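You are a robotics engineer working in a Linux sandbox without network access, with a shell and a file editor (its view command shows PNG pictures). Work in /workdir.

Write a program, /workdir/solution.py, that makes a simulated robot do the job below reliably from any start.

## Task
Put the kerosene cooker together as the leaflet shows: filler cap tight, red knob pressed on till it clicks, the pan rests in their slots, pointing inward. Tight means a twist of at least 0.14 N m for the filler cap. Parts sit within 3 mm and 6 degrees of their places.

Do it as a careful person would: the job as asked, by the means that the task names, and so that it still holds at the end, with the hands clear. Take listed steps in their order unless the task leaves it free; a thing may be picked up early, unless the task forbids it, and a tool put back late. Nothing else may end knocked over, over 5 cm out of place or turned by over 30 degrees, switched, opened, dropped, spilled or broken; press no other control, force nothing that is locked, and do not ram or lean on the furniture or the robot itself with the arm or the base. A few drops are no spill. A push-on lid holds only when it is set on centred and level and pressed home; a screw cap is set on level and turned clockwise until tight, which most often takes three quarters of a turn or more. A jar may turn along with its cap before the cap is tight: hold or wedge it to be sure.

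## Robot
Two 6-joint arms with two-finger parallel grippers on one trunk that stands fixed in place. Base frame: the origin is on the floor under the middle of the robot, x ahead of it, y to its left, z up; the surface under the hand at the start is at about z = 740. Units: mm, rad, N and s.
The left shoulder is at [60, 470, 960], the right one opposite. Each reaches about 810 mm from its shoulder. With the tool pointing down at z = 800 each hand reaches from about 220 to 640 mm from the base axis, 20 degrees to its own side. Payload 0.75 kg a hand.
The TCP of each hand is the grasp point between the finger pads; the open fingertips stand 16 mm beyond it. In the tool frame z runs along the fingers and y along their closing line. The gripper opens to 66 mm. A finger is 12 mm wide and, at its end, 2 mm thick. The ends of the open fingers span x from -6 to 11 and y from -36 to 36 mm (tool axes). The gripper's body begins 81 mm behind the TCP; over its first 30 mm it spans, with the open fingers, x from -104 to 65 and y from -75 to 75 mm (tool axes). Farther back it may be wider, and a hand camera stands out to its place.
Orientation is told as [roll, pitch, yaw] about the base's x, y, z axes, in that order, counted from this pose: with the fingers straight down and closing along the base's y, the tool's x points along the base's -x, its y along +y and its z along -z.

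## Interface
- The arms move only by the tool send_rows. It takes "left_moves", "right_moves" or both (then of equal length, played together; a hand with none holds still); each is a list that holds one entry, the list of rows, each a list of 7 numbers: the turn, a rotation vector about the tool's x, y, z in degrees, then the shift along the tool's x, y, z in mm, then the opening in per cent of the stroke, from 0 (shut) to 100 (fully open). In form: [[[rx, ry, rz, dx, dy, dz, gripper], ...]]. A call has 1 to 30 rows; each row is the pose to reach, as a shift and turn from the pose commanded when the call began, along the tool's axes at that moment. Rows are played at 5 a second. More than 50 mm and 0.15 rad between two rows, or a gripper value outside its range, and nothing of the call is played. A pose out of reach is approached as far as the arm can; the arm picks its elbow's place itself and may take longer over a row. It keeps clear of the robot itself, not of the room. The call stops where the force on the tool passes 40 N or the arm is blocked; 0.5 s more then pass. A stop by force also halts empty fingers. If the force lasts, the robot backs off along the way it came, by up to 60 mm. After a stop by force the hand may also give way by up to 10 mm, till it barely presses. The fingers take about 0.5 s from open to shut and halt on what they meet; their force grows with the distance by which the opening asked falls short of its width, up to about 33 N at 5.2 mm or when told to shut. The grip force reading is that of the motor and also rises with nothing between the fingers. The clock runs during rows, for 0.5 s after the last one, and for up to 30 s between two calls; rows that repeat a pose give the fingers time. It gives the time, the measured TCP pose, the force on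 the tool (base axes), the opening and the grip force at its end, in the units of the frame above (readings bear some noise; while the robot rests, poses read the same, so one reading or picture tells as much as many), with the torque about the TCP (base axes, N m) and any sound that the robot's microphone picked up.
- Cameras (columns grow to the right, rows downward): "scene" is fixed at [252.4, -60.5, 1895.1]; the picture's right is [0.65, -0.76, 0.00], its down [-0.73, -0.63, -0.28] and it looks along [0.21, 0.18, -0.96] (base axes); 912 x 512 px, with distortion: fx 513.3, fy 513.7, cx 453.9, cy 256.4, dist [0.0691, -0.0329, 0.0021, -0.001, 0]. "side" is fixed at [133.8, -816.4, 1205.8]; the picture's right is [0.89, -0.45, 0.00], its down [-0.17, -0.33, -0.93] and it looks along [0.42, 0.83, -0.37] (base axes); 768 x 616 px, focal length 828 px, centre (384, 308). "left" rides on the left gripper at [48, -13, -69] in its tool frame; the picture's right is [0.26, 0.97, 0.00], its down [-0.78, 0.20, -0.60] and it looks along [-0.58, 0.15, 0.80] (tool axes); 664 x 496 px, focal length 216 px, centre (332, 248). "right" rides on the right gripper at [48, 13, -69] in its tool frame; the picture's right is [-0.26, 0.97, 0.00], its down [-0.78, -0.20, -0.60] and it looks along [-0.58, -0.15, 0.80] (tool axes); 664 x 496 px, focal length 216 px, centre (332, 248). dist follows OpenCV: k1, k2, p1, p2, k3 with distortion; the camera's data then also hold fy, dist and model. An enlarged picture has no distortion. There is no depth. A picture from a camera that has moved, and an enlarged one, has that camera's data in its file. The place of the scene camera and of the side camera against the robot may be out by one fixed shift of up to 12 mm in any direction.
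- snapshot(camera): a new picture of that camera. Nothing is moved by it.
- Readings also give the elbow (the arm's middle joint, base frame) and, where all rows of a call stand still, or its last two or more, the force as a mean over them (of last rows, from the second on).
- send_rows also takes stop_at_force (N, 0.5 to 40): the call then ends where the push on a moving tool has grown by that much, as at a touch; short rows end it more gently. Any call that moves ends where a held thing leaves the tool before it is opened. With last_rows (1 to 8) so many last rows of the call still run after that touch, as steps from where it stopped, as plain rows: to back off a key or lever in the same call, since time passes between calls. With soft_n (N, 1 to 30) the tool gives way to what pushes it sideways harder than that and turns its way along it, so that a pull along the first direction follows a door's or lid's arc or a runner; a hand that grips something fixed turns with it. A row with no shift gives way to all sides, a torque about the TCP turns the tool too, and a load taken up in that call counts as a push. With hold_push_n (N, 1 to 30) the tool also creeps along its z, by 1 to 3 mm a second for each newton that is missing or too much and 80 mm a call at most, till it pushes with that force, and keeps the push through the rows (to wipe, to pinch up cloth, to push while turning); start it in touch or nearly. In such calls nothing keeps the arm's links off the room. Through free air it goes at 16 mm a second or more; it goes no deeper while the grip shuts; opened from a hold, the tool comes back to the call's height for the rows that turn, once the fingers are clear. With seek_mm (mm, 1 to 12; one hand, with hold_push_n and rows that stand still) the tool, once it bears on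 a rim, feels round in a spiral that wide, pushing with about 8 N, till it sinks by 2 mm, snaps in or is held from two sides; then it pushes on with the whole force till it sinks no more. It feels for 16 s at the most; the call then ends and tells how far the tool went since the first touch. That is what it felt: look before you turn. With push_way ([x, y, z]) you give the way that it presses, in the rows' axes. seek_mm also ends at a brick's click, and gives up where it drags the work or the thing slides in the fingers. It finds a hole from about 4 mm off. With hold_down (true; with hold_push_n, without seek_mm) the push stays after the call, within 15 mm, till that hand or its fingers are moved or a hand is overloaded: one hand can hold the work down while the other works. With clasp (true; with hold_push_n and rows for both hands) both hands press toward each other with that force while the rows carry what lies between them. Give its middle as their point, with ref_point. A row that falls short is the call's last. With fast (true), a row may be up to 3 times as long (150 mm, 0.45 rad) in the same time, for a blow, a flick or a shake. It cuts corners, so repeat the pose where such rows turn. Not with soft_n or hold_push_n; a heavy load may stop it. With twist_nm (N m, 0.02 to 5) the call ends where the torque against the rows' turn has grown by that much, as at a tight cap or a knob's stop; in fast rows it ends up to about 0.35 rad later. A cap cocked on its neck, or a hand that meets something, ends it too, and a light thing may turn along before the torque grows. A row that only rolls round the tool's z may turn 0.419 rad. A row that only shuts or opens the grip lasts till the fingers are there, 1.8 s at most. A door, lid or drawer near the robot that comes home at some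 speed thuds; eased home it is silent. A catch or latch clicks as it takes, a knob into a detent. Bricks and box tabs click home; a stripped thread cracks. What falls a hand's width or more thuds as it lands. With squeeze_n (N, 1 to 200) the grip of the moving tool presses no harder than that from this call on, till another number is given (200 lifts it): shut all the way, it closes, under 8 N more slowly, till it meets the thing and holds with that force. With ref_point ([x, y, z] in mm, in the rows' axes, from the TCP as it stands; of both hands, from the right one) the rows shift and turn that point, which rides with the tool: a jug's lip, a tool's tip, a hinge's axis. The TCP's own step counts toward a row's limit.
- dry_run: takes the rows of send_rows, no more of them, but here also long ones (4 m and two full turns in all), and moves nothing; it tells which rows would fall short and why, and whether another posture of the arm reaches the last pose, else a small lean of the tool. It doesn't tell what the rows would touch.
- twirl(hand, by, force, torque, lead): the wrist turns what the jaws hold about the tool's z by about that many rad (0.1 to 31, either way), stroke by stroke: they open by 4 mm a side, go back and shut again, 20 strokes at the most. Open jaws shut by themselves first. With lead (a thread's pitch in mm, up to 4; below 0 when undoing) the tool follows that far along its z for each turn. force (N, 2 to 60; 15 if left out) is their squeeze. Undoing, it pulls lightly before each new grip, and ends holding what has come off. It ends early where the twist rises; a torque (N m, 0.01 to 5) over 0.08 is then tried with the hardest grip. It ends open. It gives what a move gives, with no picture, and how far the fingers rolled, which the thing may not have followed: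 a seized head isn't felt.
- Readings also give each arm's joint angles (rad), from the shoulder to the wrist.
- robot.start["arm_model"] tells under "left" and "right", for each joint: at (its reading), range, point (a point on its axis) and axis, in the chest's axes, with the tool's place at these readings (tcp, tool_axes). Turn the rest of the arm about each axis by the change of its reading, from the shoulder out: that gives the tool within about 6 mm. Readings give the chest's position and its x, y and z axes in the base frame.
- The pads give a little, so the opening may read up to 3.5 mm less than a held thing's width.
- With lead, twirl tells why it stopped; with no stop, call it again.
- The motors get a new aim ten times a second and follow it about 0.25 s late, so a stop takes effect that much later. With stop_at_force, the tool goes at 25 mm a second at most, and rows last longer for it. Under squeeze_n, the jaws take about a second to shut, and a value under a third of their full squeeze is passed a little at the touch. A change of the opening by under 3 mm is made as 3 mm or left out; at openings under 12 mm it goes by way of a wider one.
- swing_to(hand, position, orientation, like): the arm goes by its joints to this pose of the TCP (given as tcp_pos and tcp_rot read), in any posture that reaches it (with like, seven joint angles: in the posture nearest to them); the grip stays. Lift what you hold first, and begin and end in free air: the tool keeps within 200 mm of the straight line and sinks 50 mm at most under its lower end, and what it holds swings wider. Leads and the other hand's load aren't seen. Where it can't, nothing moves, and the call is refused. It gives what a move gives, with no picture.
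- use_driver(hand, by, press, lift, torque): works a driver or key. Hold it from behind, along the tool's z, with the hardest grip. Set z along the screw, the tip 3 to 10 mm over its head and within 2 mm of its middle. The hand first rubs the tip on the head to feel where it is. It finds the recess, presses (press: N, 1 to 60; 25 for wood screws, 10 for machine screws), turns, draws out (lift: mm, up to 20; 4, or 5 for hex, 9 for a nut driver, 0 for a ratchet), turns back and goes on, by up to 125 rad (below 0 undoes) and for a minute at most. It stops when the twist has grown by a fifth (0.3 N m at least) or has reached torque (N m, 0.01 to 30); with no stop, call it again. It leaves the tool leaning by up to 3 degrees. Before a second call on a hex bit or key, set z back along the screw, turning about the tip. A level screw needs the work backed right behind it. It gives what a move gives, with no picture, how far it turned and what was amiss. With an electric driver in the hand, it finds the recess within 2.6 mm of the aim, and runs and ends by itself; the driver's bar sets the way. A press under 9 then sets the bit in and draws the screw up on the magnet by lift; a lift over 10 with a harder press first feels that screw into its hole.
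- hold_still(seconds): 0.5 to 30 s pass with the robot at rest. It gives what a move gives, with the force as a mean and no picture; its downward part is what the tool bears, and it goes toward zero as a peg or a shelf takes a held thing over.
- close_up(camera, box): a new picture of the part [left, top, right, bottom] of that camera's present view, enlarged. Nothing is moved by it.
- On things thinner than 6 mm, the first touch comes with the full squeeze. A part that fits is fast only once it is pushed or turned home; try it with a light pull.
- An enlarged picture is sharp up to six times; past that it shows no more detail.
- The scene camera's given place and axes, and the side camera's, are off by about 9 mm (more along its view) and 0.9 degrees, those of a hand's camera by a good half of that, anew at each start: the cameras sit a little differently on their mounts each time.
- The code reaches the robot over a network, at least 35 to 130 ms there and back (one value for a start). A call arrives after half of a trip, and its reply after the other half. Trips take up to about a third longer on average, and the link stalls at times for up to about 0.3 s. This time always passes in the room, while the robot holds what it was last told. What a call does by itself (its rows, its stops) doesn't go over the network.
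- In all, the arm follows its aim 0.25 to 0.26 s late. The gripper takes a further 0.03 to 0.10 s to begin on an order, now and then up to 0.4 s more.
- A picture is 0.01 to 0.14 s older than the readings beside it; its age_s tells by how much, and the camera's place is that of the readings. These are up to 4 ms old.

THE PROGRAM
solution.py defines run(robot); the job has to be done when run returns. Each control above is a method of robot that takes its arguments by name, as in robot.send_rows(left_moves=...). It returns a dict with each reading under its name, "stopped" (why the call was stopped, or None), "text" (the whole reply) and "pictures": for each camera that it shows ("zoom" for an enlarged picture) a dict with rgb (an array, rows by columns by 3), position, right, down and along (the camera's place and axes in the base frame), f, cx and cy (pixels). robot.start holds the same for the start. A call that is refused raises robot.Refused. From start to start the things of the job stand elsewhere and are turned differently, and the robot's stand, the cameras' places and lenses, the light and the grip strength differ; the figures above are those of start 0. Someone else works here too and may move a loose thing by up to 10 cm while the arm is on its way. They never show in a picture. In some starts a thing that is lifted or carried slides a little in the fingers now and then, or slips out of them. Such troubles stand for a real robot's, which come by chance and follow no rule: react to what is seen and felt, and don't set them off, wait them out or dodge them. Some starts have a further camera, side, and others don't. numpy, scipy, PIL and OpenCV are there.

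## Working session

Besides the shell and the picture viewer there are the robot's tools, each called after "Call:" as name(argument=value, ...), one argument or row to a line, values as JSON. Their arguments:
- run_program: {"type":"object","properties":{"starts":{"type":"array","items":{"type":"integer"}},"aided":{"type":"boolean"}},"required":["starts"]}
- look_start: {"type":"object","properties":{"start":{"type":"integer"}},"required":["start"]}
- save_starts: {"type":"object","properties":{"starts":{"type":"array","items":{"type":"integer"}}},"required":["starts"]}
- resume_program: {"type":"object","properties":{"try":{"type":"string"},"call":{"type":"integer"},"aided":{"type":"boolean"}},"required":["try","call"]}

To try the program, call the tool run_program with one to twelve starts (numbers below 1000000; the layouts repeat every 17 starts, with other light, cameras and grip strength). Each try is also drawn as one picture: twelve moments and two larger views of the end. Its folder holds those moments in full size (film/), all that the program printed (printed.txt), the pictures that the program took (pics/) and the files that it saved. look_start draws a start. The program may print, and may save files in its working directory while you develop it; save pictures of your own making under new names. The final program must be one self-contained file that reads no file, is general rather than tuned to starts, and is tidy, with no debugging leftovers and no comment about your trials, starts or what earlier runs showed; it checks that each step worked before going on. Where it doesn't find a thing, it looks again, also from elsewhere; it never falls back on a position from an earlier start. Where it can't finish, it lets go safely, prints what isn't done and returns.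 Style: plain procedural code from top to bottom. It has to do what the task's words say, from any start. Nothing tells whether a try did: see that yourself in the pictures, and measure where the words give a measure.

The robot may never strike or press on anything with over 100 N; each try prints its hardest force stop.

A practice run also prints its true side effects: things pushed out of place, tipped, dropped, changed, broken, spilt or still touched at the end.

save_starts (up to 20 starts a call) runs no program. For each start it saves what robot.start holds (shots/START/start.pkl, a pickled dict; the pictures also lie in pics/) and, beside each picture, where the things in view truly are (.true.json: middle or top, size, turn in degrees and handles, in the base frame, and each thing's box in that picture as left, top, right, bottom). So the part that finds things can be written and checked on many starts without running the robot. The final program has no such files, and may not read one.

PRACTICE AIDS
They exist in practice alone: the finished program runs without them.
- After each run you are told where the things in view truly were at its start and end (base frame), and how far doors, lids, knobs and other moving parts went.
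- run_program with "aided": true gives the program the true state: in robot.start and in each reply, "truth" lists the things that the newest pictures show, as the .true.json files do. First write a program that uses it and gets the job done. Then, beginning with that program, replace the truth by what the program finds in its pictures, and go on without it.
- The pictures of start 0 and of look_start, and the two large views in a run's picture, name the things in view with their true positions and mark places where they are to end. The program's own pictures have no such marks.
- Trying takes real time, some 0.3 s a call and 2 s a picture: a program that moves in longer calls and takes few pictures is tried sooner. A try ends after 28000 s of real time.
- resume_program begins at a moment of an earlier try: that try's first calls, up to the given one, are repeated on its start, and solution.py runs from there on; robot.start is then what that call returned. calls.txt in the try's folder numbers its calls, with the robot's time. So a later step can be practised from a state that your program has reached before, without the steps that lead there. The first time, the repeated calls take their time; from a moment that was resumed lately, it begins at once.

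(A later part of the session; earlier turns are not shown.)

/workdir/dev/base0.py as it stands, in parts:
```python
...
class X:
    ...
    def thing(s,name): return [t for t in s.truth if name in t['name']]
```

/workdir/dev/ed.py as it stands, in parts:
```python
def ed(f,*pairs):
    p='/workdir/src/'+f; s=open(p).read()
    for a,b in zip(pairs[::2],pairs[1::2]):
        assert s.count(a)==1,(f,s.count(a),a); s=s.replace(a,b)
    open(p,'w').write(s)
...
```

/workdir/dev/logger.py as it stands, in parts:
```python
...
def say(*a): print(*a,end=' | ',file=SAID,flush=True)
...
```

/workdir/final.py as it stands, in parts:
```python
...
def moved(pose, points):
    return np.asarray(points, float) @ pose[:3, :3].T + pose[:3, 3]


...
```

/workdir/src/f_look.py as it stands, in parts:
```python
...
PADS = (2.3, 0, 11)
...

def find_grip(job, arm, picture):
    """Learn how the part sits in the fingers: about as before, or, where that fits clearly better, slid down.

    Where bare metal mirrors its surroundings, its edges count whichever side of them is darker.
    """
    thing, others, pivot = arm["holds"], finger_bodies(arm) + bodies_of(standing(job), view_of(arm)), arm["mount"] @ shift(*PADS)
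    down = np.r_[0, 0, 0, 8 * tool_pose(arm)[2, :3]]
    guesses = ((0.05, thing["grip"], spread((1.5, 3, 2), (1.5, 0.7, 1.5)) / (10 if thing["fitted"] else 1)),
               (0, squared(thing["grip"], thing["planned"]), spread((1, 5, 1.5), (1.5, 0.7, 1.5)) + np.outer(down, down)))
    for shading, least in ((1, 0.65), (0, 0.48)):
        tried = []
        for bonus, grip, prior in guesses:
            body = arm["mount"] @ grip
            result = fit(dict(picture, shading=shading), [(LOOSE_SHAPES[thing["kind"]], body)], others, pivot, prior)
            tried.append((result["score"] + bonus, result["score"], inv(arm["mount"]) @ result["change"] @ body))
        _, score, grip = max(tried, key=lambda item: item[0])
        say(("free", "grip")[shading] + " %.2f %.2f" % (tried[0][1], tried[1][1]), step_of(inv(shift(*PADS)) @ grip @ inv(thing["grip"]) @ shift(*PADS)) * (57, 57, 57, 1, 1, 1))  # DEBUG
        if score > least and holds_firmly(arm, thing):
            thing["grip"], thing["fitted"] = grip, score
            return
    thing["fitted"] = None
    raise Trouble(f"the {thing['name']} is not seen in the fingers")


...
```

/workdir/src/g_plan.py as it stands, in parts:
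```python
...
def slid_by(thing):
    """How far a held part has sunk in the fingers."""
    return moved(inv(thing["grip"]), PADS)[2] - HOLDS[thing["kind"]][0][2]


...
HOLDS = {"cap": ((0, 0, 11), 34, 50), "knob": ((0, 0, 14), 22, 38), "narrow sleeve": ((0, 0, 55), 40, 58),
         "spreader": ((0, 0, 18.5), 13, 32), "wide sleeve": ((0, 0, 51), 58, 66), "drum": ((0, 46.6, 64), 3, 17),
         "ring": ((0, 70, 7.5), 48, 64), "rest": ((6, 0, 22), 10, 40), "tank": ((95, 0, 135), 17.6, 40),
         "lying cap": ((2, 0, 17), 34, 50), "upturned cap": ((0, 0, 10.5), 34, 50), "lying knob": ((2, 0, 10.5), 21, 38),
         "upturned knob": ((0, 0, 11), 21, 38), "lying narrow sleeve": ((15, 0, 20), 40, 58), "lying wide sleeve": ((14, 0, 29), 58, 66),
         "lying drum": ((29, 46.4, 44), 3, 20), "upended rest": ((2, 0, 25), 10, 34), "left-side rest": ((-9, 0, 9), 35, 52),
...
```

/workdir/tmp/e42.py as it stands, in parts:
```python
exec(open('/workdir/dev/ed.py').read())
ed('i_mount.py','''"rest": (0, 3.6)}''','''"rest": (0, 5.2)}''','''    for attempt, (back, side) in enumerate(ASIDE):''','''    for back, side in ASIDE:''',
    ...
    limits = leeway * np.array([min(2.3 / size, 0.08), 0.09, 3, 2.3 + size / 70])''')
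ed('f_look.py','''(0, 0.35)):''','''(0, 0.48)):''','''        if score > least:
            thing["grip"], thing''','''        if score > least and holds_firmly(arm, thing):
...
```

```bash
cd /workdir; cat src/g_plan.py
```

```text
# ---------------------------------------------------------------- room to move

def box_points(outline, half_width, pitch=15):
    """Points on the faces of a prism, from its outline in the tool's x and z."""
    ring = np.vstack([np.linspace(a, b, int(norm(np.subtract(a, b)) / pitch) + 1, endpoint=False)
                      for a, b in zip(outline, outline[1:] + outline[:1])])
    return np.array([(x, y, z) for x, z in ring for y in np.linspace(-half_width, half_width, int(2 * half_width / pitch) + 2)])


HAND_POINTS = np.vstack([
    box_points(oblong(-22, 22, -100, -70), 76), box_points(oblong(22, 36, -101, -94), 60),
    box_points(oblong(-26, 24, -215, -100), 24, 20), box_points(oblong(43, 67, -94, -70), 25),
    box_points([(-104, -100), (-26, -112), (-26, -148), (-114, -126)], 31)])
FINGER_POINTS = np.array([(x, y, z) for z, x0, x1, y1 in ((16, -2.4, 7.5, 1.7), (4, -6, 10, 6.6), (-10, -11, 13, 12.4),
                                                           (-25, -15, 16, 18.5), (-44, -23, 31, 28), (-60, -23, 30, 28))
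                          for x in (x0, (x0 + x1) / 2, x1) for y in (y1 / 6, y1)])
COLUMNS = {kind: [(0, 0, FOOTPRINTS[kind], 2 * SHAPES[kind]["middle"][2])] for kind in SHAPES}
COLUMNS["ring"] = [(0, 0, 97, 13)]
COLUMNS["rest"] = [(x, 0, 7, 35) for x in np.linspace(-26, 26, 6)]
COLUMNS["tank"] = [(0, 0, 117, 48), (0, 0, 52, 90), (*NECK, 13, 82), (*PIN, 4, 74), (*PIN, 14, 61), (118, 0, 10, 61)] + [
    (95 * np.cos(a), 95 * np.sin(a), 11, 177) for a in np.radians(POSTS)]


def columns_of(things):
    """Upright columns that cover the things: x, y, radius and the height of the top."""
    columns = [(*moved(thing["pose"], (x, y, 0))[:2], radius, thing["pose"][2, 3] + top + radius * np.sin(lean(thing["pose"])))
               for thing in things for x, y, radius, top in COLUMNS[thing["kind"]]]
    return np.reshape(columns, (-1, 4))


def clearance(arm, tools, opening, columns, carried=np.zeros((0, 3))):
    """For a stack of tool poses, how far hand, forearm and carried points stay from columns, table, leaflet and stand."""
    fingers = np.vstack([(FINGER_POINTS + (0, opening / 2, 0)) * (1, side, 1) for side in (-1, 1)])
    points = np.vstack([fingers, carried, HAND_POINTS]) @ tools[:, :3, :3].transpose(0, 2, 1) + tools[:, None, :3, 3]
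    wrists = tools[:, :3, 3] - arm["links"][2] * tools[:, :3, 2]
    back = unit(arm["shoulder"] - wrists)
    forearm = [wrists + along * back + aside * np.cross(back, UP) - (0, 0, 35 - along / 8)
               for along in range(0, 280, 20) for aside in (-30, -10, 10, 30)]
    x, y, z = np.concatenate([points, np.stack(forearm, 1)], 1).T
    room = np.minimum(off_leaflet(x, y, z), np.maximum(x - 185, z - 845))
    room[len(fingers):] = np.minimum(room, z - TABLE)[len(fingers):]
    for middle_x, middle_y, radius, top in columns:
        room = np.minimum(room, np.maximum(np.hypot(x - middle_x, y - middle_y) - radius, z - top))
    return room.min(0)


def lifted(arm, pose, height):
    """The pose raised by so much, and leaning toward the shoulder or away from it as little as the joints ask."""
    axis, leans = unit(np.cross(pose[:3, 3] - arm["shoulder"], UP)), np.radians(np.arange(-60, 61, 2))
    poses = np.tile(shift(z=height) @ pose, (len(leans), 1, 1))
    poses[:, :3, :3] = rotation(np.outer(leans, axis)) @ pose[:3, :3]
    joints = true_joints(arm, poses)
    return poses[np.argmin(abs(joints - np.clip(joints, LOWEST, HIGHEST))[:, 1:5].sum(1) + 0.05 * abs(leans))]


def slid_by(thing):
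    """How far a held part has sunk in the fingers."""
    return moved(inv(thing["grip"]), PADS)[2] - HOLDS[thing["kind"]][0][2]


def travel(job, arm, goal, opening=None, watchful=False):
    """Go up, across above everything, and down to the goal, with a new opening from the top on.

    If watchful, a part that has slid on the way up is not taken across.
    """
    start, columns = tool_pose(arm), columns_of(standing(job))
    carried = moved(arm["holds"]["grip"], SHAPES[arm["holds"]["kind"]]["corners"][::3]) if arm["holds"] else np.zeros((0, 3))
    for height in np.arange(max(start[2, 3], goal[2, 3]), 1200, 15):
        first, last = [true_joints(arm, lifted(arm, pose, height - pose[2, 3])) for pose in (start, goal)]
        count = int(abs((last - first) * (16, 12, 12, 8, 8, 8)).max()) + 2
        across = [shift(*arm["errors"][18:21]) @ chain(arm, joints)[6] for joints in np.linspace(first, last, count)]
        fine = np.array([pose for a, b in zip(across, across[1:]) for pose in [a] + between(a, b, 15)])
        if clearance(arm, fine, max(arm["opening"], opening or 0), columns, carried).min() > 28:
            break
    up, down = [[lifted(arm, pose, rise) for rise in np.arange(height - pose[2, 3], 0, -25)[1:]] + [lifted(arm, pose, 0)]
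                for pose in (start, goal)]
    for leg in np.array_split([lifted(arm, start, 0)] * (not up[1:]) + up[-2::-1], 2 if watchful and up[2:] else 1):
        drive(job, arm, [reading_for(arm, pose) for pose in leg])
        if watchful:
            look(job, arm)
            say("slid %.1f" % slid_by(arm["holds"]))  # DEBUG
            if slid_by(arm["holds"]) > 4:
                raise Trouble(f"the {arm['holds']['name']} slides in the fingers")
    arm["opening"] = opening or arm["opening"]
    drive(job, arm, [reading_for(arm, pose) for pose in across + down])


def park(job, arm):
    """Take the arm out of the other's way and out of the scene camera's view."""
    side = np.sign(arm["shoulder"][1])
    goal = shift(300, 660 * side, 1070) @ spin(0.67 * side) @ spin(np.pi, (0, 1, 0))
    if norm(tool_pose(arm)[:3, 3] - goal[:3, 3]) > 60:
        travel(job, arm, goal)


def park_arms(job, but=None):
    for arm in job["arms"].values():
        if arm is not but:
            park(job, arm)


def nearest_arm(job, place):
    return min(job["arms"].values(), key=lambda arm: norm(arm["shoulder"] - place))


def viewpoint(job, arm, thing, turn, least=90):
    """The lowest pose of the tool, turned aside by so much, from which its camera has a free view of a thing."""
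    middle = moved(thing["pose"], SHAPES[thing["kind"]]["middle"])
    beside = shift(*middle) @ spin(np.angle(flat(middle - arm["shoulder"])) + turn) @ shift(-35) @ spin(np.pi, (0, 1, 0))
    for height in range(least, 270, 20):
        tool = lifted(arm, beside, height)
        view = arm["mount"] @ inv(tool)
        sight = moved(view, [middle])
        if (cast(bodies_of(standing(job, but=[thing]), view), unit(sight))[0][0] > norm(sight)
                and clearance(arm, tool[None], 66, columns_of(standing(job)))[0] > 25):
            break
    return tool


def guesses_for(thing):
    """The ways in which a part may lie where it was found: kind, pose, and how loosely that holds. The ring may lean on something."""
    if thing["kind"] == "ring":
        return [("ring", thing["pose"], spread(4, 6))]
    return [(kind, thing["pose"] @ spin(np.radians(angle)), spread((0, 0, 12 * (kind in OBLONG)), (7, 7, 1.5)))
            for kind in thing["may be"] for angle in range(0, 360, 30 if kind in OBLONG else 360)]


def inspect(job, thing):
    """Where it is in doubt how a part lies on the table, look from two sides; the guess that explains most edges wins."""
    if thing["seat"] is not None or not thing["in doubt"]:
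        return
    arm, guesses, gains, fits = nearest_arm(job, thing["pose"][:3, 3]), guesses_for(thing), 0, []
    park_arms(job, but=arm)
    for turn in (-0.75, 0.75):
        travel(job, arm, viewpoint(job, arm, thing, turn, 170 if thing["kind"] == "ring" else 90), 66)
        picture, view = look(job, arm, doubtful=[thing]), view_of(arm)
        others = finger_bodies(arm) + bodies_of(standing(job, but=[thing]), view)
        fits.append([fit(picture, [(SHAPES[kind], view @ pose)], others, view @ pose, prior) for kind, pose, prior in guesses])
        gains += np.array([result["length"].sum() * (result["score"] - 0.4) for result in fits[-1]])
    kind, pose, _ = guesses[gains.argmax()]
    best = max((results[gains.argmax()] for results in fits), key=lambda result: result["score"] * result["length"].sum())
    say("\nINSPECT", thing["name"], kind, "%.2f" % best["score"], best["step"] * (57, 57, 57, 1, 1, 1), "lean %.0f" % np.degrees(lean(pose @ pose_of(best["step"]))), [(guesses[i][0], int(i), round(gains[i])) for i in np.argsort(-gains)[:4]])  # DEBUG
    if best["score"] < 0.37:
        job["false finds"].append(pose[:2, 3])
        thing["pose"] = None
        raise Trouble(f"the {thing['name']} is not where it seemed to be")
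    thing["kind"], thing["may be"], thing["in doubt"] = kind, [kind], False
    thing["pose"] = pose @ pose_of(best["step"] * (1, 1, 1, 1, 1, kind == "ring"))


def survey(job):
    """Find anew every thing that is in no hand, with the scene camera."""
    park_arms(job)
    picture = enlarged_picture(job, "scene", job["scene"])
    known = [(thing, thing["pose"]) for thing in standing(job) if thing["kind"] != "tank" and thing["seat"] is None]
    tank = job["things"]["tank"]["pose"]
    for thing in job["things"].values():
        thing["pose"] = None
    find_top(job, picture)
    find_tank(job, picture, tank)
    for thing, pose in known:
        if judge(job, picture, model_of(job, thing), pose, spread((0, 0, 1), (2, 2, 0)))[0] > 0.25:
            thing["pose"] = pose
    for thing in missing_parts(job) if job["scene"] is not None else ():
        suspect(thing)
        if thing["kind"] == "ring":
            find_fallen_ring(job, picture)
    find_missing(job, picture, tank)
    job["scene"] = picture["view"]


def search_from_above(job):
    """Sweep the table with the hand cameras till every thing is found, and the fingers have shown well against it."""
    for arm in job["arms"].values():
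        side = np.sign(arm["shoulder"][1])
        for x, y, yaw in ((400, 380, 0.2), (290, 330, 0.3), (450, 170, 0.5), (260, 100, 0.6)):
            lacking = missing_parts(job) or job["things"]["tank"]["pose"] is None
            if lacking or arm["fitted"] < WELL_FITTED:
                travel(job, arm, shift(x, side * y, 1000) @ spin(-side * yaw) @ spin(np.pi, (0, 1, 0)), 44)
                look(job, arm)
            if lacking:
                find_missing(job, dict(enlarged_picture(job, arm["hand"], view_of(arm)), fingers=finger_bodies(arm)))
        park(job, arm)


# ---------------------------------------------------------------- choosing grips and routes
# For each kind: the point between the pads in the part's frame, the width there, and the opening to come and go with.

HOLDS = {"cap": ((0, 0, 11), 34, 50), "knob": ((0, 0, 14), 22, 38), "narrow sleeve": ((0, 0, 55), 40, 58),
         "spreader": ((0, 0, 18.5), 13, 32), "wide sleeve": ((0, 0, 51), 58, 66), "drum": ((0, 46.6, 64), 3, 17),
         "ring": ((0, 70, 7.5), 48, 64), "rest": ((6, 0, 22), 10, 40), "tank": ((95, 0, 135), 17.6, 40),
         "lying cap": ((2, 0, 17), 34, 50), "upturned cap": ((0, 0, 10.5), 34, 50), "lying knob": ((2, 0, 10.5), 21, 38),
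         "upturned knob": ((0, 0, 11), 21, 38), "lying narrow sleeve": ((15, 0, 20), 40, 58), "lying wide sleeve": ((14, 0, 29), 58, 66),
         "lying drum": ((29, 46.4, 44), 3, 20), "upended rest": ((2, 0, 25), 10, 34), "left-side rest": ((-9, 0, 9), 35, 52),
         "right-side rest": ((-9, 0, 9), 35, 52)}

# For each kind: its seat on what bears it, and the heights above that seat at which it meets something on its way in.
SEATS = {"cap": shift(*NECK, 72), "knob": shift(*PIN, 62), "narrow sleeve": shift(z=79), "spreader": shift(z=68),
         "wide sleeve": shift(z=79), "drum": shift(z=79), "ring": shift(z=165), "rest": shift(59, 0, 4)}
ENTRIES = {"cap": (10,), "knob": (12,), "narrow sleeve": (11,), "spreader": (7,), "wide sleeve": (92, 7), "drum": (92, 7),
           "ring": (12,), "rest": (14,)}
MARGINS = np.array([0.1, 0.05, 0.12, 0.1, 0.1, 0.15])


def grip_at(kind, place, flip, tilt):
    """The tool's pose in the part's frame: at a place round it, turned, and tilted about the closing line."""
    pads = (1.2, 0, 11) if kind == "cap" else PADS
    return spin(place) @ shift(*HOLDS[kind][0]) @ spin(flip) @ spin(np.pi + tilt, (0, 1, 0)) @ inv(shift(*pads))


def grips_for(kind):
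    limit = {"ring": 24, "drum": 32, "tank": 40}.get(kind, 56 if kind in FALLEN else 48)
    tilts, places = np.radians(range(-limit, limit + 1, 8)), np.radians({"ring": range(0, 120, 10), "tank": POSTS}.get(kind, [0]))
    flips = (0, np.pi) if kind in (*NOT_ROUND, *FALLEN, "drum") else (0,)
    grips = np.array([grip_at(kind, place, flip, tilt) for place in places for flip in flips for tilt in tilts])
    return grips[grips[:, 0, 2] < -0.7] if kind == "lying drum" else grips


def same_poses(kind, pose):
    """The poses at which the part looks as it does at this one."""
    step = 120 if kind == "ring" else 15 if kind not in OBLONG else 180 if kind.endswith(("sleeve", "drum")) else 360
    return np.array([pose @ spin(np.radians(angle)) for angle in range(0, 360, step)])


def starts_for(thing):
    """The poses in which a part may be taken, with their costs; a rest turns between the fingers when they close on it askew."""
    if thing["kind"] != "rest" or thing["seat"] is not None:
        return same_poses(thing["kind"], thing["pose"]), 0.0
    middle, skews = shift(*HOLDS["rest"][0]), np.radians([0, -15, 15, -30, 30, -42, 42])
    return np.array([thing["pose"] @ middle @ spin(skew) @ inv(middle) for skew in skews]), 4 * abs(skews)[:, None]


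def slots_of(ring):
    return np.array([ring @ spin(angle) @ SEATS["rest"] for angle in np.radians(SLOTS)])


def seats_for(job, thing):
    """The poses at which the part may be put on."""
    things, kind, base = job["things"], thing["upright"], bearer_of(job, thing)["pose"]
    if kind == "cap":
        return base @ np.array([SEATS[kind], SEATS[kind] @ spin(np.pi)])
    if kind == "rest":
        taken = [other["pose"] for other in things.values() if other["kind"] == kind and other["done"]]
        return np.array([slot for slot in slots_of(base) if all(norm(slot - pose) > 30 for pose in taken)])
    return same_poses(kind, (things["narrow sleeve"]["pose"] if kind == "spreader" else base) @ SEATS[kind])


def rise_of(kind):
    """How far the hand has to rise from its grip till the fingertips are above the part."""
    return 2 * SHAPES[kind]["middle"][2] - HOLDS[kind][0][2] + 7


def grip_costs(job, arm, thing, poses, grips, entry=0):
    """For each pose of a part and each grip, how awkward it is to work there; infinite where it cannot be done."""
    kind, tools = thing["kind"], (poses[:, None] @ grips).reshape(-1, 4, 4)
    joints = np.stack([true_joints(arm, shift(z=height) @ tools) for height in (0, max(rise_of(kind), entry) + 12)])
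    joints[..., 5] -= arm["errors"][5]
    spare = np.minimum(joints - LOWEST, HIGHEST - joints).min(0)
    tilt = np.arccos(np.clip(-tools[:, 2, 2], -1, 1))
    costs = 2 * tilt + 0.1 * abs(joints[0, :, 5]) + 4 * np.maximum(0.47 - spare[:, 2], 0)
    margin = max(1 - 0.4 * job["caution"], 0.2) if thing["grip"] is None else -0.3
    costs[(spare < margin * MARGINS).any(1) | (tilt > (0.1 if entry and kind == "cap" else 1))] = np.inf
    fine, columns = np.flatnonzero(np.isfinite(costs)), columns_of(standing(job, but=with_mounted(job, thing)))
    for some in np.array_split(fine, len(fine) // 200 + 1) if len(fine) else ():
        room = clearance(arm, tools[some], HOLDS[kind][2], columns)
        costs[some] += np.where(room > 2 * margin, 10 / (abs(room) + 2), np.inf)
    return costs.reshape(len(poses), len(grips))


def plan_move(job, thing, goals, entry=0, extra=0.0):
    """The cheapest way to take a part to one of the goals, which may have extra costs."""
    plans = []
    for arm in job["arms"].values():
        if thing["grip"] is None:
            grips, (starts, skewed) = grips_for(thing["kind"]), starts_for(thing)
            taking = grip_costs(job, arm, thing, starts, grips) + skewed
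        else:
            grips, starts = inv(thing["grip"])[None], [None]
            taking = np.array([[0 if arm["holds"] is thing else np.inf]])
        usable = np.flatnonzero(np.isfinite(taking.min(0)))
        if len(usable) and len(goals):
            costs = taking.min(0)[usable] + grip_costs(job, arm, thing, goals, grips[usable], entry) + np.reshape(extra, (-1, 1))
            goal, grip = np.unravel_index(costs.argmin(), costs.shape)
            plans.append({"cost": costs.min(), "arm": arm, "start": starts[taking[:, usable[grip]].argmin()],
                          "grip": grips[usable[grip]], "goal": goals[goal]})
    return min(plans, key=lambda plan: plan["cost"], default={"cost": np.inf})


def rests_in_reach(job, ring):
    """Whether every pan rest can be taken to every slot of a ring at this pose, if need be from hand to hand."""
    job = dict(job, things={**job["things"], "ring": dict(job["things"]["ring"], pose=ring)})
    return all(np.isfinite(plan_move(job, rest, slot, ENTRIES["rest"][0])["cost"])
               or np.isfinite(plan_hand_over(job, rest, slot, "rest")["cost"])
               for rest in standing(job) if rest["kind"] == "rest" for slot in slots_of(ring)[:, None])


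def free_spots(job, thing, avoid=()):
    """Poses on the table, twelve at each place, where the part is clear of all things and of the columns to avoid."""
    grid = table_grid()[32:-32:12, ::10].reshape(-1, 3)
    size, room = FOOTPRINTS[thing["kind"]], off_leaflet(*grid.T)
    for x, y, radius, _ in [*columns_of(standing(job, but=[thing])), *avoid]:
        room = np.minimum(room, norm(grid[:, :2] - (x, y), axis=1) - radius)
    near = np.min([norm(grid[:, :2] - arm["shoulder"][:2], axis=1) for arm in job["arms"].values()], 0) < 620
    places = grid[near & (room > size + 28) & (inside_top(job, grid) > max(size + 8, 45)), :2]
    return np.reshape([on_table(*place, yaw) for place in places for yaw in np.radians(range(0, 360, 30))], (-1, 4, 4))


def plan_hand_over(job, thing, goals, kind):
    """The cheapest way to set a part down, as it lies or turned into the given kind, where a hand can take it anew.

    That next grip is to serve for the goals, or else to slant enough for another quarter turn.
    """
    then = thing if kind == thing["kind"] else dict(thing, kind=kind)
    spots = free_spots(job, then)
    grips, onward = grips_for(kind), np.full(len(spots), np.inf)
    for arm in job["arms"].values():
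        leaving = (np.where(grips[:, 0, 2] < -0.6, 0, np.inf) if kind in FALLEN
                   else grip_costs(job, arm, then, goals, grips, ENTRIES[kind][0]).min(0))
        if then is not thing and kind not in FALLEN:
            leaving = np.minimum(leaving, 6)
        usable = np.isfinite(leaving)
        if usable.any() and len(spots):
            onward = np.minimum(onward, (grip_costs(job, arm, then, spots, grips[usable]) + leaving[usable]).min(1))
    if kind not in NOT_ROUND:
        onward = np.repeat(onward.reshape(-1, 12).min(1), 12)
    if then is not thing:
        spots = spots @ inv(SHAPES[thing["kind"]]["tip"])
    return plan_move(job, thing, spots[np.isfinite(onward)], extra=onward[np.isfinite(onward)])


def plan_aside(job, thing, place, distance, avoid=()):
    """The cheapest way to set a part down on a free spot at about this distance from a place."""
    spots = free_spots(job, thing, avoid)
    extra = abs(norm(spots[:, :2, 3] - place[:2], axis=1) - distance) / 80
    near = extra < extra.min(initial=9) + 3
    return plan_move(job, thing, spots[near], extra=extra[near])


# ---------------------------------------------------------------- choosing where the tank is to stand
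# Here places and directions on the table are complex numbers.

TRAIL = 190.0
EASY_REACH = {"cap": 520, "knob": 560, "ring": 530, "rest": 505}


def flat(point):
    return point[0] + 1j * point[1]


def stance_of(pose):
    return flat(pose[:, 3]), flat(pose[:, 0])


def towed(middle, facing, post, way):
    """Where the tank ends when the post at this angle is drawn along a straight way; it trails behind like a cart."""
    out = facing * np.exp(1j * post)
    off = np.angle(out * np.conj(way))
    turn = np.exp(1j * (2 * np.arctan(np.tan(off / 2) * np.exp(-abs(way) / TRAIL)) - off))
    return middle + way + HOLDS["tank"][0][0] * out * (1 - turn), facing * turn


def towed_pose(pose, post, way):
    middle, facing = towed(*stance_of(pose), post, way)
    return on_table(middle.real, middle.imag, np.angle(facing))


def strain(job, parts, middle, facing, caution):
    """How hard it is to put these parts on a tank that stands so; a drag counts about 1.

    With caution, the seats are to be nearer, and the tank is to leave more room round the first part.
    """
    total = caution * (parts[0]["seat"] is None) * np.maximum(250 - abs(middle - flat(parts[0]["pose"][:, 3])), 0) / 60
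    for thing in parts:
        kind, costs = thing["upright"], []
        seat = middle + facing * {"cap": flat(NECK), "knob": flat(PIN)}.get(kind, 0)
        for arm in job["arms"].values():
            shoulder = flat(arm["shoulder"])
            away = thing["pose"] is not None and abs(flat(thing["pose"][:, 3]) - shoulder) > (570 if kind == "cap" else 660)
            beyond = np.maximum(abs(seat - shoulder) - EASY_REACH.get(kind, 560) + 25 * caution, 0)
            handing = (20 if kind == "ring" else 2.5) * (1 + 2 * caution)
            costs.append((beyond / 35) ** 3 * (1 if kind in ("cap", "knob") else 0.4) + away * handing)
        total = total + np.min(costs, 0)
    return total


def drags_from(job, middle, facing, loose):
    """All drags from this stance: post, way, stance reached, cost, and which of the loose things are in the way."""
    post, off, length = [grid.ravel() for grid in np.meshgrid(np.radians(POSTS), np.radians(range(-120, 121, 20)), range(40, 290, 30))]
    way = length * facing * np.exp(1j * (post + off))
    middles, facings = towed(middle, facing, post, way * np.linspace(0, 1, 7)[:, None])
    wrists = middles[::3] + facings[::3] * np.exp(1j * post) * np.reshape((95, 140, 185), (3, 1, 1))
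    spans = np.array([abs(wrists - flat(arm["shoulder"])) for arm in job["arms"].values()])
    overhang = np.maximum(117 - inside_top(job, np.stack([middles[-1].real, middles[-1].imag], -1)), 0)
    fine = ((spans > 270) & (spans < 550)).all(2).any((0, 1)) & (overhang <= 35 * job["things"]["knob"]["done"]) & (middles[-1].real < 590)
    middles, facings, length = middles[:, fine, None], facings[:, fine, None], length[fine]
    spots, sizes = np.array([flat(thing["pose"][:, 3]) for thing in loose]), [FOOTPRINTS[thing["kind"]] for thing in loose]
    gaps = np.minimum(abs(middles - spots) - 117, abs(middles + facings * PIN[0] - spots) - 12) - sizes
    in_way = gaps[1:].min(0) < np.minimum(14 + length[:, None] / 15, gaps[0] - 1)
    costs = 0.7 + length / 300 + (off[fine] / 2) ** 2 + overhang[fine] / 12
    return post[fine], way[fine], middles[-1, :, 0], facings[-1, :, 0], costs, in_way


def grip_for_drag(job, post, way):
    """The arm and the grip on this post that serve best all along the way, and the poses that the tank passes."""
    tank = job["things"]["tank"]
    passed = np.array([towed_pose(tank["pose"], post, way * part) for part in np.linspace(0, 1, 9)])
    grips = np.split(grips_for("tank"), 3)[np.argmin(abs(np.radians(POSTS) - post))]
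    costs = np.array([grip_costs(job, arm, tank, passed[::4], grips).sum(0) for arm in job["arms"].values()])
    hand, grip = np.unravel_index(costs.argmin(), costs.shape)
    return {"cost": costs.min(), "arm": job["arms"][HANDS[hand]], "grip": grips[grip], "post": post, "way": way, "passed": passed}


def plan_drag(job, parts, caution):
    """The first of the drags that bring the tank within reach for these parts at the least cost; None where it is best left.

    The more drags there have been in a row, the more one has to gain.
    """
    tank = job["things"]["tank"]
    loose = standing(job, but=with_mounted(job, tank))
    tolls = np.array([thing["toll"] for thing in loose])
    queue, cheapest = [(0, 0, *stance_of(tank["pose"]), np.zeros(len(loose), bool), None)], {}
    best, best_drag, count = strain(job, parts, *stance_of(tank["pose"]), caution) - 0.6 - 0.15 * job["drags"] ** 2, None, 0
    while queue and queue[0][0] < best:
        cost, _, middle, facing, cleared, first = heappop(queue)
        total = cost + strain(job, parts, middle, facing, caution)
        if first and total < best and np.isfinite(grip_for_drag(job, *first[:2])["cost"]):
            best, best_drag = total, first
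        posts, ways, middles, facings, costs, in_way = drags_from(job, middle, facing, loose)
        costs = cost + costs + (in_way & ~cleared) @ tolls
        for i in np.flatnonzero(costs < best):
            cell = (middles[i].real // 30, middles[i].imag // 30, np.angle(facings[i]) // 0.3)
            if costs[i] < cheapest.get(cell, np.inf) - 0.1:
                cheapest[cell], count = costs[i], count + 1
                heappush(queue, (costs[i], count, middles[i], facings[i], cleared | in_way[i], first or (posts[i], ways[i], in_way[i])))
    say("\ndrag total %.1f" % best, count)  # DEBUG
    if best_drag is None:
        return None
    return dict(grip_for_drag(job, *best_drag[:2]), blockers=[thing for thing, hit in zip(loose, best_drag[2]) if hit])
```

```bash
cd /workdir; python3 - <<'E'
exec(open('/workdir/dev/ed.py').read())
ed('g_plan.py','''def slid_by(thing):
    """How far a held part has sunk in the fingers."""
    return moved(inv(thing["grip"]), PADS)[2] - HOLDS[thing["kind"]][0][2]


''','','''            say("slid %.1f" % slid_by(arm["holds"]))  # DEBUG
            if slid_by(arm["holds"]) > 4:''','''            say("slid %.1f" % slid_by(arm["holds"]["kind"], arm["holds"]["grip"]))  # DEBUG
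            if slid_by(arm["holds"]["kind"], arm["holds"]["grip"]) > 4:''')
ed('f_look.py','''def find_grip(job, arm, picture):
    """Learn how the part sits in the fingers: about as before, or, where that fits clearly better, slid down.
''','''def slid_by(kind, grip):
    """How far a part with this grip has sunk in the fingers."""
    return moved(inv(grip), PADS)[2] - HOLDS[kind][0][2]


def find_grip(job, arm, picture):
    """Learn how the part sits in the fingers: about as before, or, where that fits clearly better, slid down; hardly ever up.
''','''            tried.append((result["score"] + bonus, result["score"], inv(arm["mount"]) @ result["change"] @ body))
''','''            grip = inv(arm["mount"]) @ result["change"] @ body
            tried.append((result["score"] + bonus + 0.08 * min(slid_by(thing["kind"], grip) + 3, 0), result["score"], grip))
''')
E
grep -n "slid_by" src/*; dev/v.sh 047_start148 459 816 240
```

```text
src/f_look.py:33:def slid_by(kind, grip):
src/f_look.py:53:            tried.append((result["score"] + bonus + 0.08 * min(slid_by(thing["kind"], grip) + 3, 0), result["score"], grip))
src/g_plan.py:76:            say("slid %.1f" % slid_by(arm["holds"]["kind"], arm["holds"]["grip"]))  # DEBUG
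src/g_plan.py:77:            if slid_by(arm["holds"]["kind"], arm["holds"]["grip"]) > 4:
look 459 | ring 4 0.81 541 [-0.1 0 -0.1 0.2 0.4 -0.1] | tank 6 0.70 2039 [0 0 -0.1 0.4 -0.4 0.4] | measure 0.84 388 [0.5 0.6 0 -0.1 -0.6 -0.7] | 
SEATED drum 1.5 [0.5 0.6 0 -0.1 -0.6 -0.7] | 
CHECKPOINT 459 | 
drag total 4.1 2875 | 
look 462 | tank 10 0.67 1698 [-0.1 0.1 0.2 0.4 -0.6 1.1] | 
look 465 | tank 10 0.62 3767 [0.1 -0.1 -0.2 -1.7 0.8 0.2] | 
INSPECT rest 1 rest 0.76 [0 0 1. 1.8 2.5 -0.8] lean 0 [('rest', 0, 152), ('rest', 11, 142), ('rest', 1, 134), ('rest', 2, 115)] | 
==== move rest 1 rest right [480 -378.] 4.0 lean 0 tilt 24 | 
look 468 | tank 10 0.67 1913 [0.3 -0.1 -0.1 -0.6 -0.4 0.3] | rest 1 1 0.61 260 [-0.3 0 0.9 0.4 -1.4 0.3] | 
look 470 | tank 10 0.66 1477 [0 0 -0.2 0.5 0.3 0.1] | rest 1 1 0.71 326 [0 0 0.1 -0.1 -0.1 0.6] | miss [-1.2 0.6 0.3] 0.3 | 
look 475 | tank 10 0.65 874 [0.1 -0.1 0 0.2 0.1 0.3] | rest 1 1 0.55 364 [-0.1 0.1 0.3 -0.3 -0.2 0.9] | miss [-0.4 0.6 -0.3] 0.2 | width 9.2 | 
look 478 | grip 0.73 0.74 [0.5 -0.4 -0.2 -0.6 -0.2 -0.3] | tank 10 0.67 1467 [0.1 0.1 -0.4 0.6 -0.3 -0.6] | SOUND 480 heard thud | STOP 480 stopped in row 26 (right hand): the held thing left the tool; the commanded pose is now the measured
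TROUBLE 480 the right arm stopped: stopped in row 26 (right hand): the held thing left the tool; the commanded pose is now the measured one | 
CHECKPOINT 480 | 
tank 0.67 | right-side rest 0.65 [479. -340] | 
look 494 | ring 4 0.86 609 [-0.4 0 0 1.5 1. -0.1] | tank 6 0.69 2845 [0 0.1 0.1 -0.8 -0.2 -0.6] | measure 0.46 272 [-0.4 -0.9 0 -0.2 0.3 1.3] | 
SEATED spreader 1.5 [-0.4 -0.9 0 -0.2 0.3 1.3] | 
look 497 | ring 4 0.84 605 [0.2 -0.1 -0.1 -0.4 -0.9 0.5] | tank 6 0.73 2242 [0 0 -0.1 -0.1 0.8 -0.4] | measure 0.82 225 [0 0.2 0 -0.1 0 -1.1] | 
SEATED wide sleeve 1.5 [0 0.2 0 -0.1 0 -1.1] | 
look 500 | ring 4 0.87 578 [-0.1 0 0 0.2 0 0.3] | tank 6 0.71 2102 [0 0 -0.1 0.1 0.3 -0.3] | measure 0.84 395 [0.6 0.5 0 0.1 0 -0.7] | 
SEATED drum 1.5 [0.6 0.5 0 0.1 0 -0.7] | 
CHECKPOINT 500 | 
drag total 5.4 2281 | 
look 506 | tank 10 0.66 3217 [-0.2 0.6 0.3 -2.4 -2.7 -0.5] | 
look 509 | tank 10 0.79 1391 [0.4 0.2 -0.3 -2.7 0 -1.1] | 
INSPECT rest 3 rest 0.72 [0 0 -2.6 -2. 3. -0.9] lean 0 [('rest', 0, 137), ('rest', 11, 133), ('rest', 1, 131), ('rest', 10, 111)] | 
==== move rest 3 rest left [480 486.] 0.6 lean 0 tilt 0 | 
look 512 | tank 10 0.53 939 [0 0.5 0.2 -0.7 0.1 0.4] | rest 3 1 0.77 392 [-0.2 0 -2.1 -0.4 1.9 0.5] | 
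look 514 | tank 10 0.57 706 [0 0.1 0 0 -0.7 -0.1] | rest 3 1 0.82 382 [-0.2 -0.1 0 0 0.4 1.4] | miss [-1. -0.7 -2.7] 0.2 | 
look 516 | tank 10 0.51 372 [0 0.1 0.1 -0.5 -0.2 -0.4] | rest 3 1 0.85 380 [-0.1 -0.1 -0.1 -0.1 0 1.3] | miss [-1.1 -0.1 -2.3] 0.2 | 
look 518 | tank 10 0.52 336 [-0.1 -0.2 -0.1 -0.3 0.5 -0.6] | rest 3 1 0.84 528 [-0.2 0 0 0.3 0.1 0.6] | miss [0.5 -1.5 1. ] 0.9 | width 9.2 | 
look 521 | grip 0.92 0.92 [-0.5 0.3 -0.4 0 0.2 0.2] | tank 10 0.69 135 [-0.1 0 0 0.4 -0.1 -0.2] | 
look 524 | grip 0.93 0.91 [0.2 0 -0.1 0 0 -0.2] | tank 10 0.60 260 [0 0 -0.1 -0.8 -1.8 -1.2] | 
look 526 | grip 0.90 0.89 [0.1 0 0 0.1 0 -0.1] | tank 10 0.00 0 [0 0 0 0 0 0] | miss [0.7 2.1 0.8] 0.7 | ..c [-0.7 -0.3 -0.8] 9.1 | 
look 539 | tank 10 0.87 66 [0 0 0 -0.2 -0.2 -0.4] | rest 3 1 0.78 454 [0 0 0 0.3 0 1.9] | 
==== drag left (-18+189j) [389.1 70.9] | 
look 542 | ring 4 0.72 1805 [0.2 0.3 0.1 1.5 0.6 -0.5] | tank 7 0.61 2303 [-0.1 -0.1 -0.1 0.8 -3.4 1.3] | 
look 545 | ring 4 0.73 1664 [0 0 0 -0.1 0.9 0 ] | tank 7 0.63 2239 [-0.1 0 0.1 0.4 -1.4 0.9] | miss [-1.3 -2.2 -0.9] 0.5 | 
look 549 | ring 4 0.81 789 [0 0 -0.1 0.2 0.4 0.1] | tank 7 0.66 2265 [0 -0.1 0 0.7 -0.5 0.3] | miss [0.1 0.8 1.3] 0.5 | width 17.8 | 
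look 552 | ring 4 0.81 915 [0.1 0 0.1 0 0.3 0.4] | tank 7 0.67 1763 [0.7 -0.1 2.5 0.3 -0.3 -0.2] | at [436. -72.] -60 [0.2 -0.5 0.1 0.5 0 1. ] 17.8 | 
look 554 | ring 4 0.82 833 [0 0 -0.1 0.4 0.2 0.2] | tank 7 0.66 1789 [0.6 0.1 2.2 -0.5 -0.4 -0.1] | at [426.6 -62.6] -66 [0.1 0 -0.1 0.4 0.2 0.9] 17.8 | 
look 556 | ring 4 0.83 680 [0 0 0 0.1 0.5 0 ] | tank 7 0.66 1830 [0.6 0.1 2.2 -0.4 -0.4 -0.2] | at [417.6 -52.9] -71 [0.2 0 -0.2 0.6 0.2 1.1] 17.8 | 
look 558 | ring 4 0.69 537 [0 0.1 0.1 0.1 1.2 -0.4] | tank 7 0.63 1784 [0.5 0 1.7 -0.3 -1.1 0.1] | at [409.3 -42.1] -76 [0.2 -0.1 -0.1 0.8 0.1 1.1] 17.8 | 
look 560 | ring 4 0.73 467 [-0.1 0 -0.1 0.1 0.1 -0.3] | tank 7 0.62 1763 [0.6 0 2. -0.2 -0.1 0.4] | at [400.8 -29.9] -80 [-0.1 0.2 -0.2 0.8 0 1. ] 17.8 | 
look 562 | ring 4 0.70 408 [-0.2 0 0 0 0.5 -0.5] | tank 7 0.61 1707 [0.5 0 1.7 0 -0.6 0.3] | at [393.3 -17.3] -85 [0 0.3 -0.3 0.8 0 1.1] 17.8 | 
look 564 | ring 4 0.67 376 [0 0 0 0.2 0.3 -0.2] | tank 7 0.57 1809 [0.4 0.1 1.4 -0.4 -0.4 0.4] | at [386.9 -3.8] -89 [0 -0.1 -0.2 1. 0.1 0.9] 17.8 | 
look 566 | ring 4 0.69 421 [-0.1 0 0 0 0.6 -0.3] | tank 7 0.57 1824 [0.2 0 0.5 0 -0.6 0.1] | at [382.4 11.5] -92 [0 0 -0.3 1. 0.1 1.1] 17.8 | 
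look 568 | ring 4 0.65 480 [-0.1 0 0 -0.2 0.4 -0.3] | tank 7 0.57 1761 [0.3 0 0.7 0.2 -0.4 0.4] | at [377.4 28.7] -95 [0.1 0 -0.2 1.1 0 1. ] 17.8 | 
look 570 | ring 4 0.57 570 [0 0 0.1 -0.1 0.7 -0.2] | tank 7 0.60 1750 [0.3 0.1 1. 0.2 -0.8 0.4] | at [372.7 44.6] -99 [0.4 0.2 -0.2 1. 0.1 0.9] 17.8 | 
look 572 | ring 4 0.55 682 [0 0.1 0 0 0.9 -0.3] | tank 7 0.61 1631 [0.4 0 1.1 -0.2 -0.9 -0.1] | at [368.8 60.7] -102 [0.4 0.2 -0.2 1.1 0.1 0.9] 17.8 | 
look 576 | ring 4 0.60 1562 [-0.1 -0.2 -0.3 -1.7 1.8 1.8] | tank 7 0.56 2274 [0.1 0 0.2 2.4 -1.6 -0.9] | 
CHECKPOINT 576 | 
drag total 1.8 16 | 
look 579 | tank 10 0.86 191 [0.3 -0.1 0 -0.6 -0.9 -1.5] | 
look 582 | tank 10 0.65 481 [0.1 0 0 -0.2 1. 0.9] | 
INSPECT ring ring 0.80 [0.5 0.1 0.3 -0.2 1.9 -1.4] lean 1 [('ring', 0, 2371)] | 
==== mount ring left 1.1 tilt 0 | 
look 585 | tank 10 0.27 116 [0 0 0 0.2 0 0.1] | ring 1 0.79 4633 [-0.1 0.5 0.2 -0.5 -2.2 -1.6] | 
look 587 | tank 10 0.00 0 [0 0 0 0 0 0] | ring 1 0.81 4724 [0.1 0.1 0.1 0.5 0.2 -0.1] | miss [0.8 2.5 0.4] 0.4 | 
look 590 | tank 10 0.00 0 [0 0 0 0 0 0] | ring 1 0.81 4681 [-0.1 -0.1 0.1 0.1 -0.6 0.1] | miss [-0.2 0.6 1.1] 0.3 | width 47.7 | 
look 593 | grip 0.74 0.74 [-0.2 -0.4 0.1 0 -0.2 0.2] | tank 10 0.00 0 [0 0 0 0 0 0] | 
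look 595 | grip 0.80 0.80 [-0.1 0 0 0 0 0 ] | tank 10 0.23 198 [-0.1 0 0.1 0.3 0.6 0.4] | slid -0.9 | 
look 597 | grip 0.79 0.79 [0 0 0 0 0 0] | tank 10 0.39 511 [0.1 0 0.1 0.3 -0.1 -0.8] | slid -0.8 | 
look 599 | grip 0.80 0.80 [0 0.1 0 0 0 -0.1] | rest 1 3 0.70 80 [-0.1 0.1 -0.1 0.2 0.3 0.2] | tank 7 0.46 530 [0.1 -0.1 -0.1 -0.9 -2.7 1.2] | 
look 603 | grip 0.80 0.80 [0 0 0 -0.1 0 0 ] | rest 1 3 0.61 97 [0 0 0 -0.1 -0.1 -0.1] | tank 7 0.53 794 [0.2 -0.1 0 0.3 0.8 0.9] | miss [1.2 0.1 -1.9] 0.3 | ..c [-0.1 0.2 0.4] 5.6 | 
look 625 | grip 0.78 0.79 [-0.7 0.1 0 0 -0.1 -0.2] | rest 1 3 0.60 103 [0 0 0 -0.1 -0.1 0 ] | tank 7 0.36 939 [0.1 -0.1 0.1 -0.1 2. 1.5] | 
above 2.1 [] | 
look 629 | rest 1 3 0.63 99 [0 0 0 -0.1 0 -0.1] | tank 7 0.33 1335 [0 0 -0.1 0.2 0.1 -0.1] | measure 0.77 4733 [0.3 -0.7 0 -2. -0.5 1.4] | 
SEATED ring 1 [0.3 -0.7 0 -2. -0.5 1.4] | 
CHECKPOINT 629 | 
look 634 | tank 10 0.00 0 [0 0 0 0 0 0] | 
look 637 | tank 10 0.00 0 [0 0 0 0 0 0] | 
INSPECT rest 1 right-side rest 0.92 [0 0 -29.4 0.4 -1.1 -1.5] lean 0 [('right-side rest', 37, 262), ('right-side rest', 36, 261), ('right-side rest', 46, 257), ('right-side rest', 47, 256)] | 
==== move rest 1 right-side rest right [440 -282.] 2.2 lean 0 tilt 0 | 
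look 640 | tank 10 0.00 0 [0 0 0 0 0 0] | rest 1 1 0.89 371 [0 0 0.6 -0.2 -1.1 2.7] | 
look 642 | tank 10 0.00 0 [0 0 0 0 0 0] | rest 1 1 0.86 427 [0 0 0.1 0.1 -0.5 0.3] | miss [-0.9 -0.1 0 ] 0.4 | 
look 644 | tank 10 0.00 0 [0 0 0 0 0 0] | rest 1 1 0.82 461 [0 0 0.2 0 0.1 -0.2] | miss [0.2 -0.9 0.5] 0.1 | width 34.2 | 
look 647 | grip 0.87 0.88 [-0.4 0.2 0 0.1 -0.5 0.1] | tank 10 0.00 0 [0 0 0 0 0 0] | 
look 650 | grip 0.88 0.85 [0 0.2 -0.1 0.1 0 -0.1] | tank 10 0.00 0 [0 0 0 0 0 0] | 
look 652 | grip 0.80 0.75 [0 0.1 -0.1 0 0 -0.1] | tank 10 0.00 0 [0 0 0 0 0 0] | miss [0.2 -0.2 -0.9] 0.3 | ..c [-1.5 -0.9 -1.3] 7.9 | 
look 667 | tank 10 0.00 0 [0 0 0 0 0 0] | rest 1 1 0.77 427 [0 0 -0.1 0 -0.2 0.9] | 
CHECKPOINT 667 | 
==== move rest 1 right-side rest right [440 -469.] 5.8 lean 90 tilt 40 | 
look 671 | tank 10 0.00 0 [0 0 0 0 0 0] | rest 1 1 0.83 334 [0 -0.1 0.1 -0.8 -1.9 2. ] | 
look 674 | tank 10 0.00 0 [0 0 0 0 0 0] | rest 1 1 0.81 358 [-0.1 -0.1 0 -0.3 0.6 0.8] | miss [0.4 1.2 -0.5] 0.3 | 
TROUBLE 677 the right hand meets something on its way down | 
CHECKPOINT 677 | 
tank 0.52 | 
look 690 | rest 1 3 0.55 98 [0 0 -0.1 -0.1 0.2 0 ] | tank 7 0.47 1324 [0.1 0.1 0.9 -1.9 -1.2 -0.8] | measure 0.70 3798 [0 -0.7 1.1 1.4 -0.9 -0.3] | 
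SEATED ring 1.5 [0 -0.7 1.1 1.4 -0.9 -0.3] | 
CHECKPOINT 690 | 
look 696 | tank 10 0.00 0 [0 0 0 0 0 0] | 
look 699 | tank 10 0.70 445 [0 -0.3 -0.1 -0.5 0.5 -0.9] | 
INSPECT rest 1 right-side rest 0.94 [0 0 0.2 0.1 -0.7 -1.5] lean 0 [('right-side rest', 36, 240), ('right-side rest', 37, 239), ('right-side rest', 47, 237), ('right-side rest', 46, 217)] | 
==== move rest 1 right-side rest right [440 -469.] 5.8 lean 90 tilt 40 | 
look 702 | tank 10 0.00 0 [0 0 0 0 0 0] | rest 1 1 0.77 302 [-0.2 -0.1 0.1 -0.9 0.4 2. ] | 
look 704 | tank 10 0.00 0 [0 0 0 0 0 0] | rest 1 1 0.79 354 [-0.2 0 0.1 -0.1 0 0.8] | miss [-0.5 -0.1 -0.9] 0.5 | 
look 707 | tank 10 0.00 0 [0 0 0 0 0 0] | rest 1 1 0.52 400 [0.1 0 -0.1 0.2 0.2 0.3] | miss [0.3 0.7 -1.8] 0.3 | width 34.2 | 
look 710 | grip 0.89 0.88 [0.3 -0.2 0.2 0.1 -0.5 -0.3] | tank 10 0.00 0 [0 0 0 0 0 0] | 
look 713 | grip 0.87 0.87 [0 0.1 0.1 -0.1 0 0.2] | tank 10 0.65 194 [0 -0.1 -0.1 -0.4 0.2 0.3] | 
look 715 | grip 0.87 0.86 [0 0.1 0 0 0 0.1] | tank 10 0.79 232 [0 0 0 -0.2 0 0.3] | miss [-1.5 -1.3 -1.4] 0.6 | ..c [-0.7 -0.5 -3.9] 8.5 | 
look 729 | tank 10 0.59 518 [0 -0.1 0 -0.8 0 0.6] | rest 1 1 0.92 427 [0.4 0 0.2 0.4 -1.3 -0.9] | 
CHECKPOINT 729 | 
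look 732 | tank 10 0.00 0 [0 0 0 0 0 0] | 
look 735 | tank 10 0.00 0 [0 0 0 0 0 0] | 
INSPECT rest 1 upended rest 0.89 [0 0 -28.8 -2.7 -3. -0.8] lean 0 [('upended rest', 13, 209), ('upended rest', 12, 203), ('upended rest', 23, 182), ('upended rest', 18, 47)] | 
==== move rest 1 upended rest right [546.8 -249.5] 7.1 lean 90 tilt 40 | 
look 738 | tank 10 0.00 0 [0 0 0 0 0 0] | rest 1 1 0.66 194 [-0.1 0.1 0.1 0.7 -0.4 1.2] | 
look 742 | tank 10 0.00 0 [0 0 0 0 0 0] | rest 1 1 0.65 242 [-0.2 0.1 0.2 -0.1 -0.4 0.9] | miss [-2.7 -0.2 -0.4] 0.4 | 
look 744 | tank 10 0.00 0 [0 0 0 0 0 0] | rest 1 1 0.72 361 [0.3 0.1 -0.3 0 0.1 0.6] | miss [-0.8 -0.7 -1.8] 0.5 | width 9.2 | 
look 747 | grip 0.74 0.81 [0.2 -0.6 0.6 0.9 -0.1 -2.4] | tank 10 0.00 0 [0 0 0 0 0 0] | 
look 750 | grip 0.80 0.71 [0.1 0.1 -0.1 0.1 -0.1 0 ] | tank 10 0.00 0 [0 0 0 0 0 0] | 
look 753 | grip 0.76 0.73 [0 0 0 0 0 0] | tank 10 0.00 0 [0 0 0 0 0 0] | miss [1.4 2.5 2. ] 0.7 | ..c [-1.5 -0.9 -4.6] 7.5 | 
look 768 | tank 10 0.00 0 [0 0 0 0 0 0] | rest 1 1 0.78 340 [-0.2 0.1 0.1 -3.1 0 0.5] | 
CHECKPOINT 768 | 
look 771 | tank 10 0.00 0 [0 0 0 0 0 0] | 
look 774 | tank 10 0.00 0 [0 0 0 0 0 0] | 
INSPECT rest 1 rest 0.98 [0 0 0.4 -1.5 0.7 -0.4] lean 0 [('rest', 0, 275), ('rest', 11, 267), ('rest', 1, 266), ('rest', 10, 260)] | 
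==== mount rest 1 right 3.1 tilt 16 | 
look 777 | tank 10 0.00 0 [0 0 0 0 0 0] | rest 1 1 0.75 263 [0 0 0.1 0.8 -0.3 0 ] | 
look 779 | tank 10 0.00 0 [0 0 0 0 0 0] | rest 1 1 0.65 326 [0.1 0 -0.1 0 -0.4 0.2] | miss [-1.4 0.5 -0.8] 0.2 | 
look 781 | tank 10 0.00 0 [0 0 0 0 0 0] | rest 1 1 0.74 370 [0.1 -0.1 0 -0.3 0.1 0.3] | miss [-1.1 0.5 -0.3] 0.4 | width 9.2 | 
look 784 | grip 0.92 0.91 [0 -1.4 -0.3 0.5 -0.5 -0.1] | tank 10 0.00 0 [0 0 0 0 0 0] | 
look 786 | grip 0.92 0.92 [0 -0.1 0 0 0 0 ] | tank 10 0.00 0 [0 0 0 0 0 0] | slid -1.5 | 
look 788 | grip 0.93 0.92 [0 -0.1 0 0 0 0 ] | tank 10 0.00 0 [0 0 0 0 0 0] | slid -1.5 | 
look 790 | grip 0.89 0.91 [-0.2 0.3 0.1 0.1 0 -0.2] | tank 9 0.46 1519 [0.2 0.3 -0.2 2.6 -2.5 -0.6] | ring 1 0.71 3557 [-0.5 -0.1 0 0.8 -1. -0.1] | 
look 793 | grip 0.81 0.81 [0 0.2 0 0.1 0 -0.1] | tank 9 0.51 1710 [0.1 0 0 0.3 -0.6 0.4] | ring 1 0.70 3519 [-0.2 0.1 0.1 -0.2 0.2 -0.6] | miss [-1.3 0.2 -1.2] 0.3 | ..c [-0.2 0.3 -0.1] 0.1 | 
look 812 | grip 0.86 0.83 [0.1 0.2 0.1 0.1 0 0 ] | tank 9 0.50 1922 [0 0 0 0.3 -0.3 0.4] | ring 1 0.70 3385 [0 0.1 0 -0.1 0.3 -0.4] | 
above 0.1 [] | 
look 816 | tank 9 0.50 1785 [0 0 0 -0.6 -0.2 0.1] | ring 1 0.73 3705 [0 -0.1 -0.2 0.9 0.2 0.1] | measure 0.94 305 [0.3 -0.4 -0.1 0.6 0 -0.1] | 
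SEATED rest 1 1 [0.3 -0.4 -0.1 0.6 0 -0.1] | 
CHECKPOINT 816 | 
```

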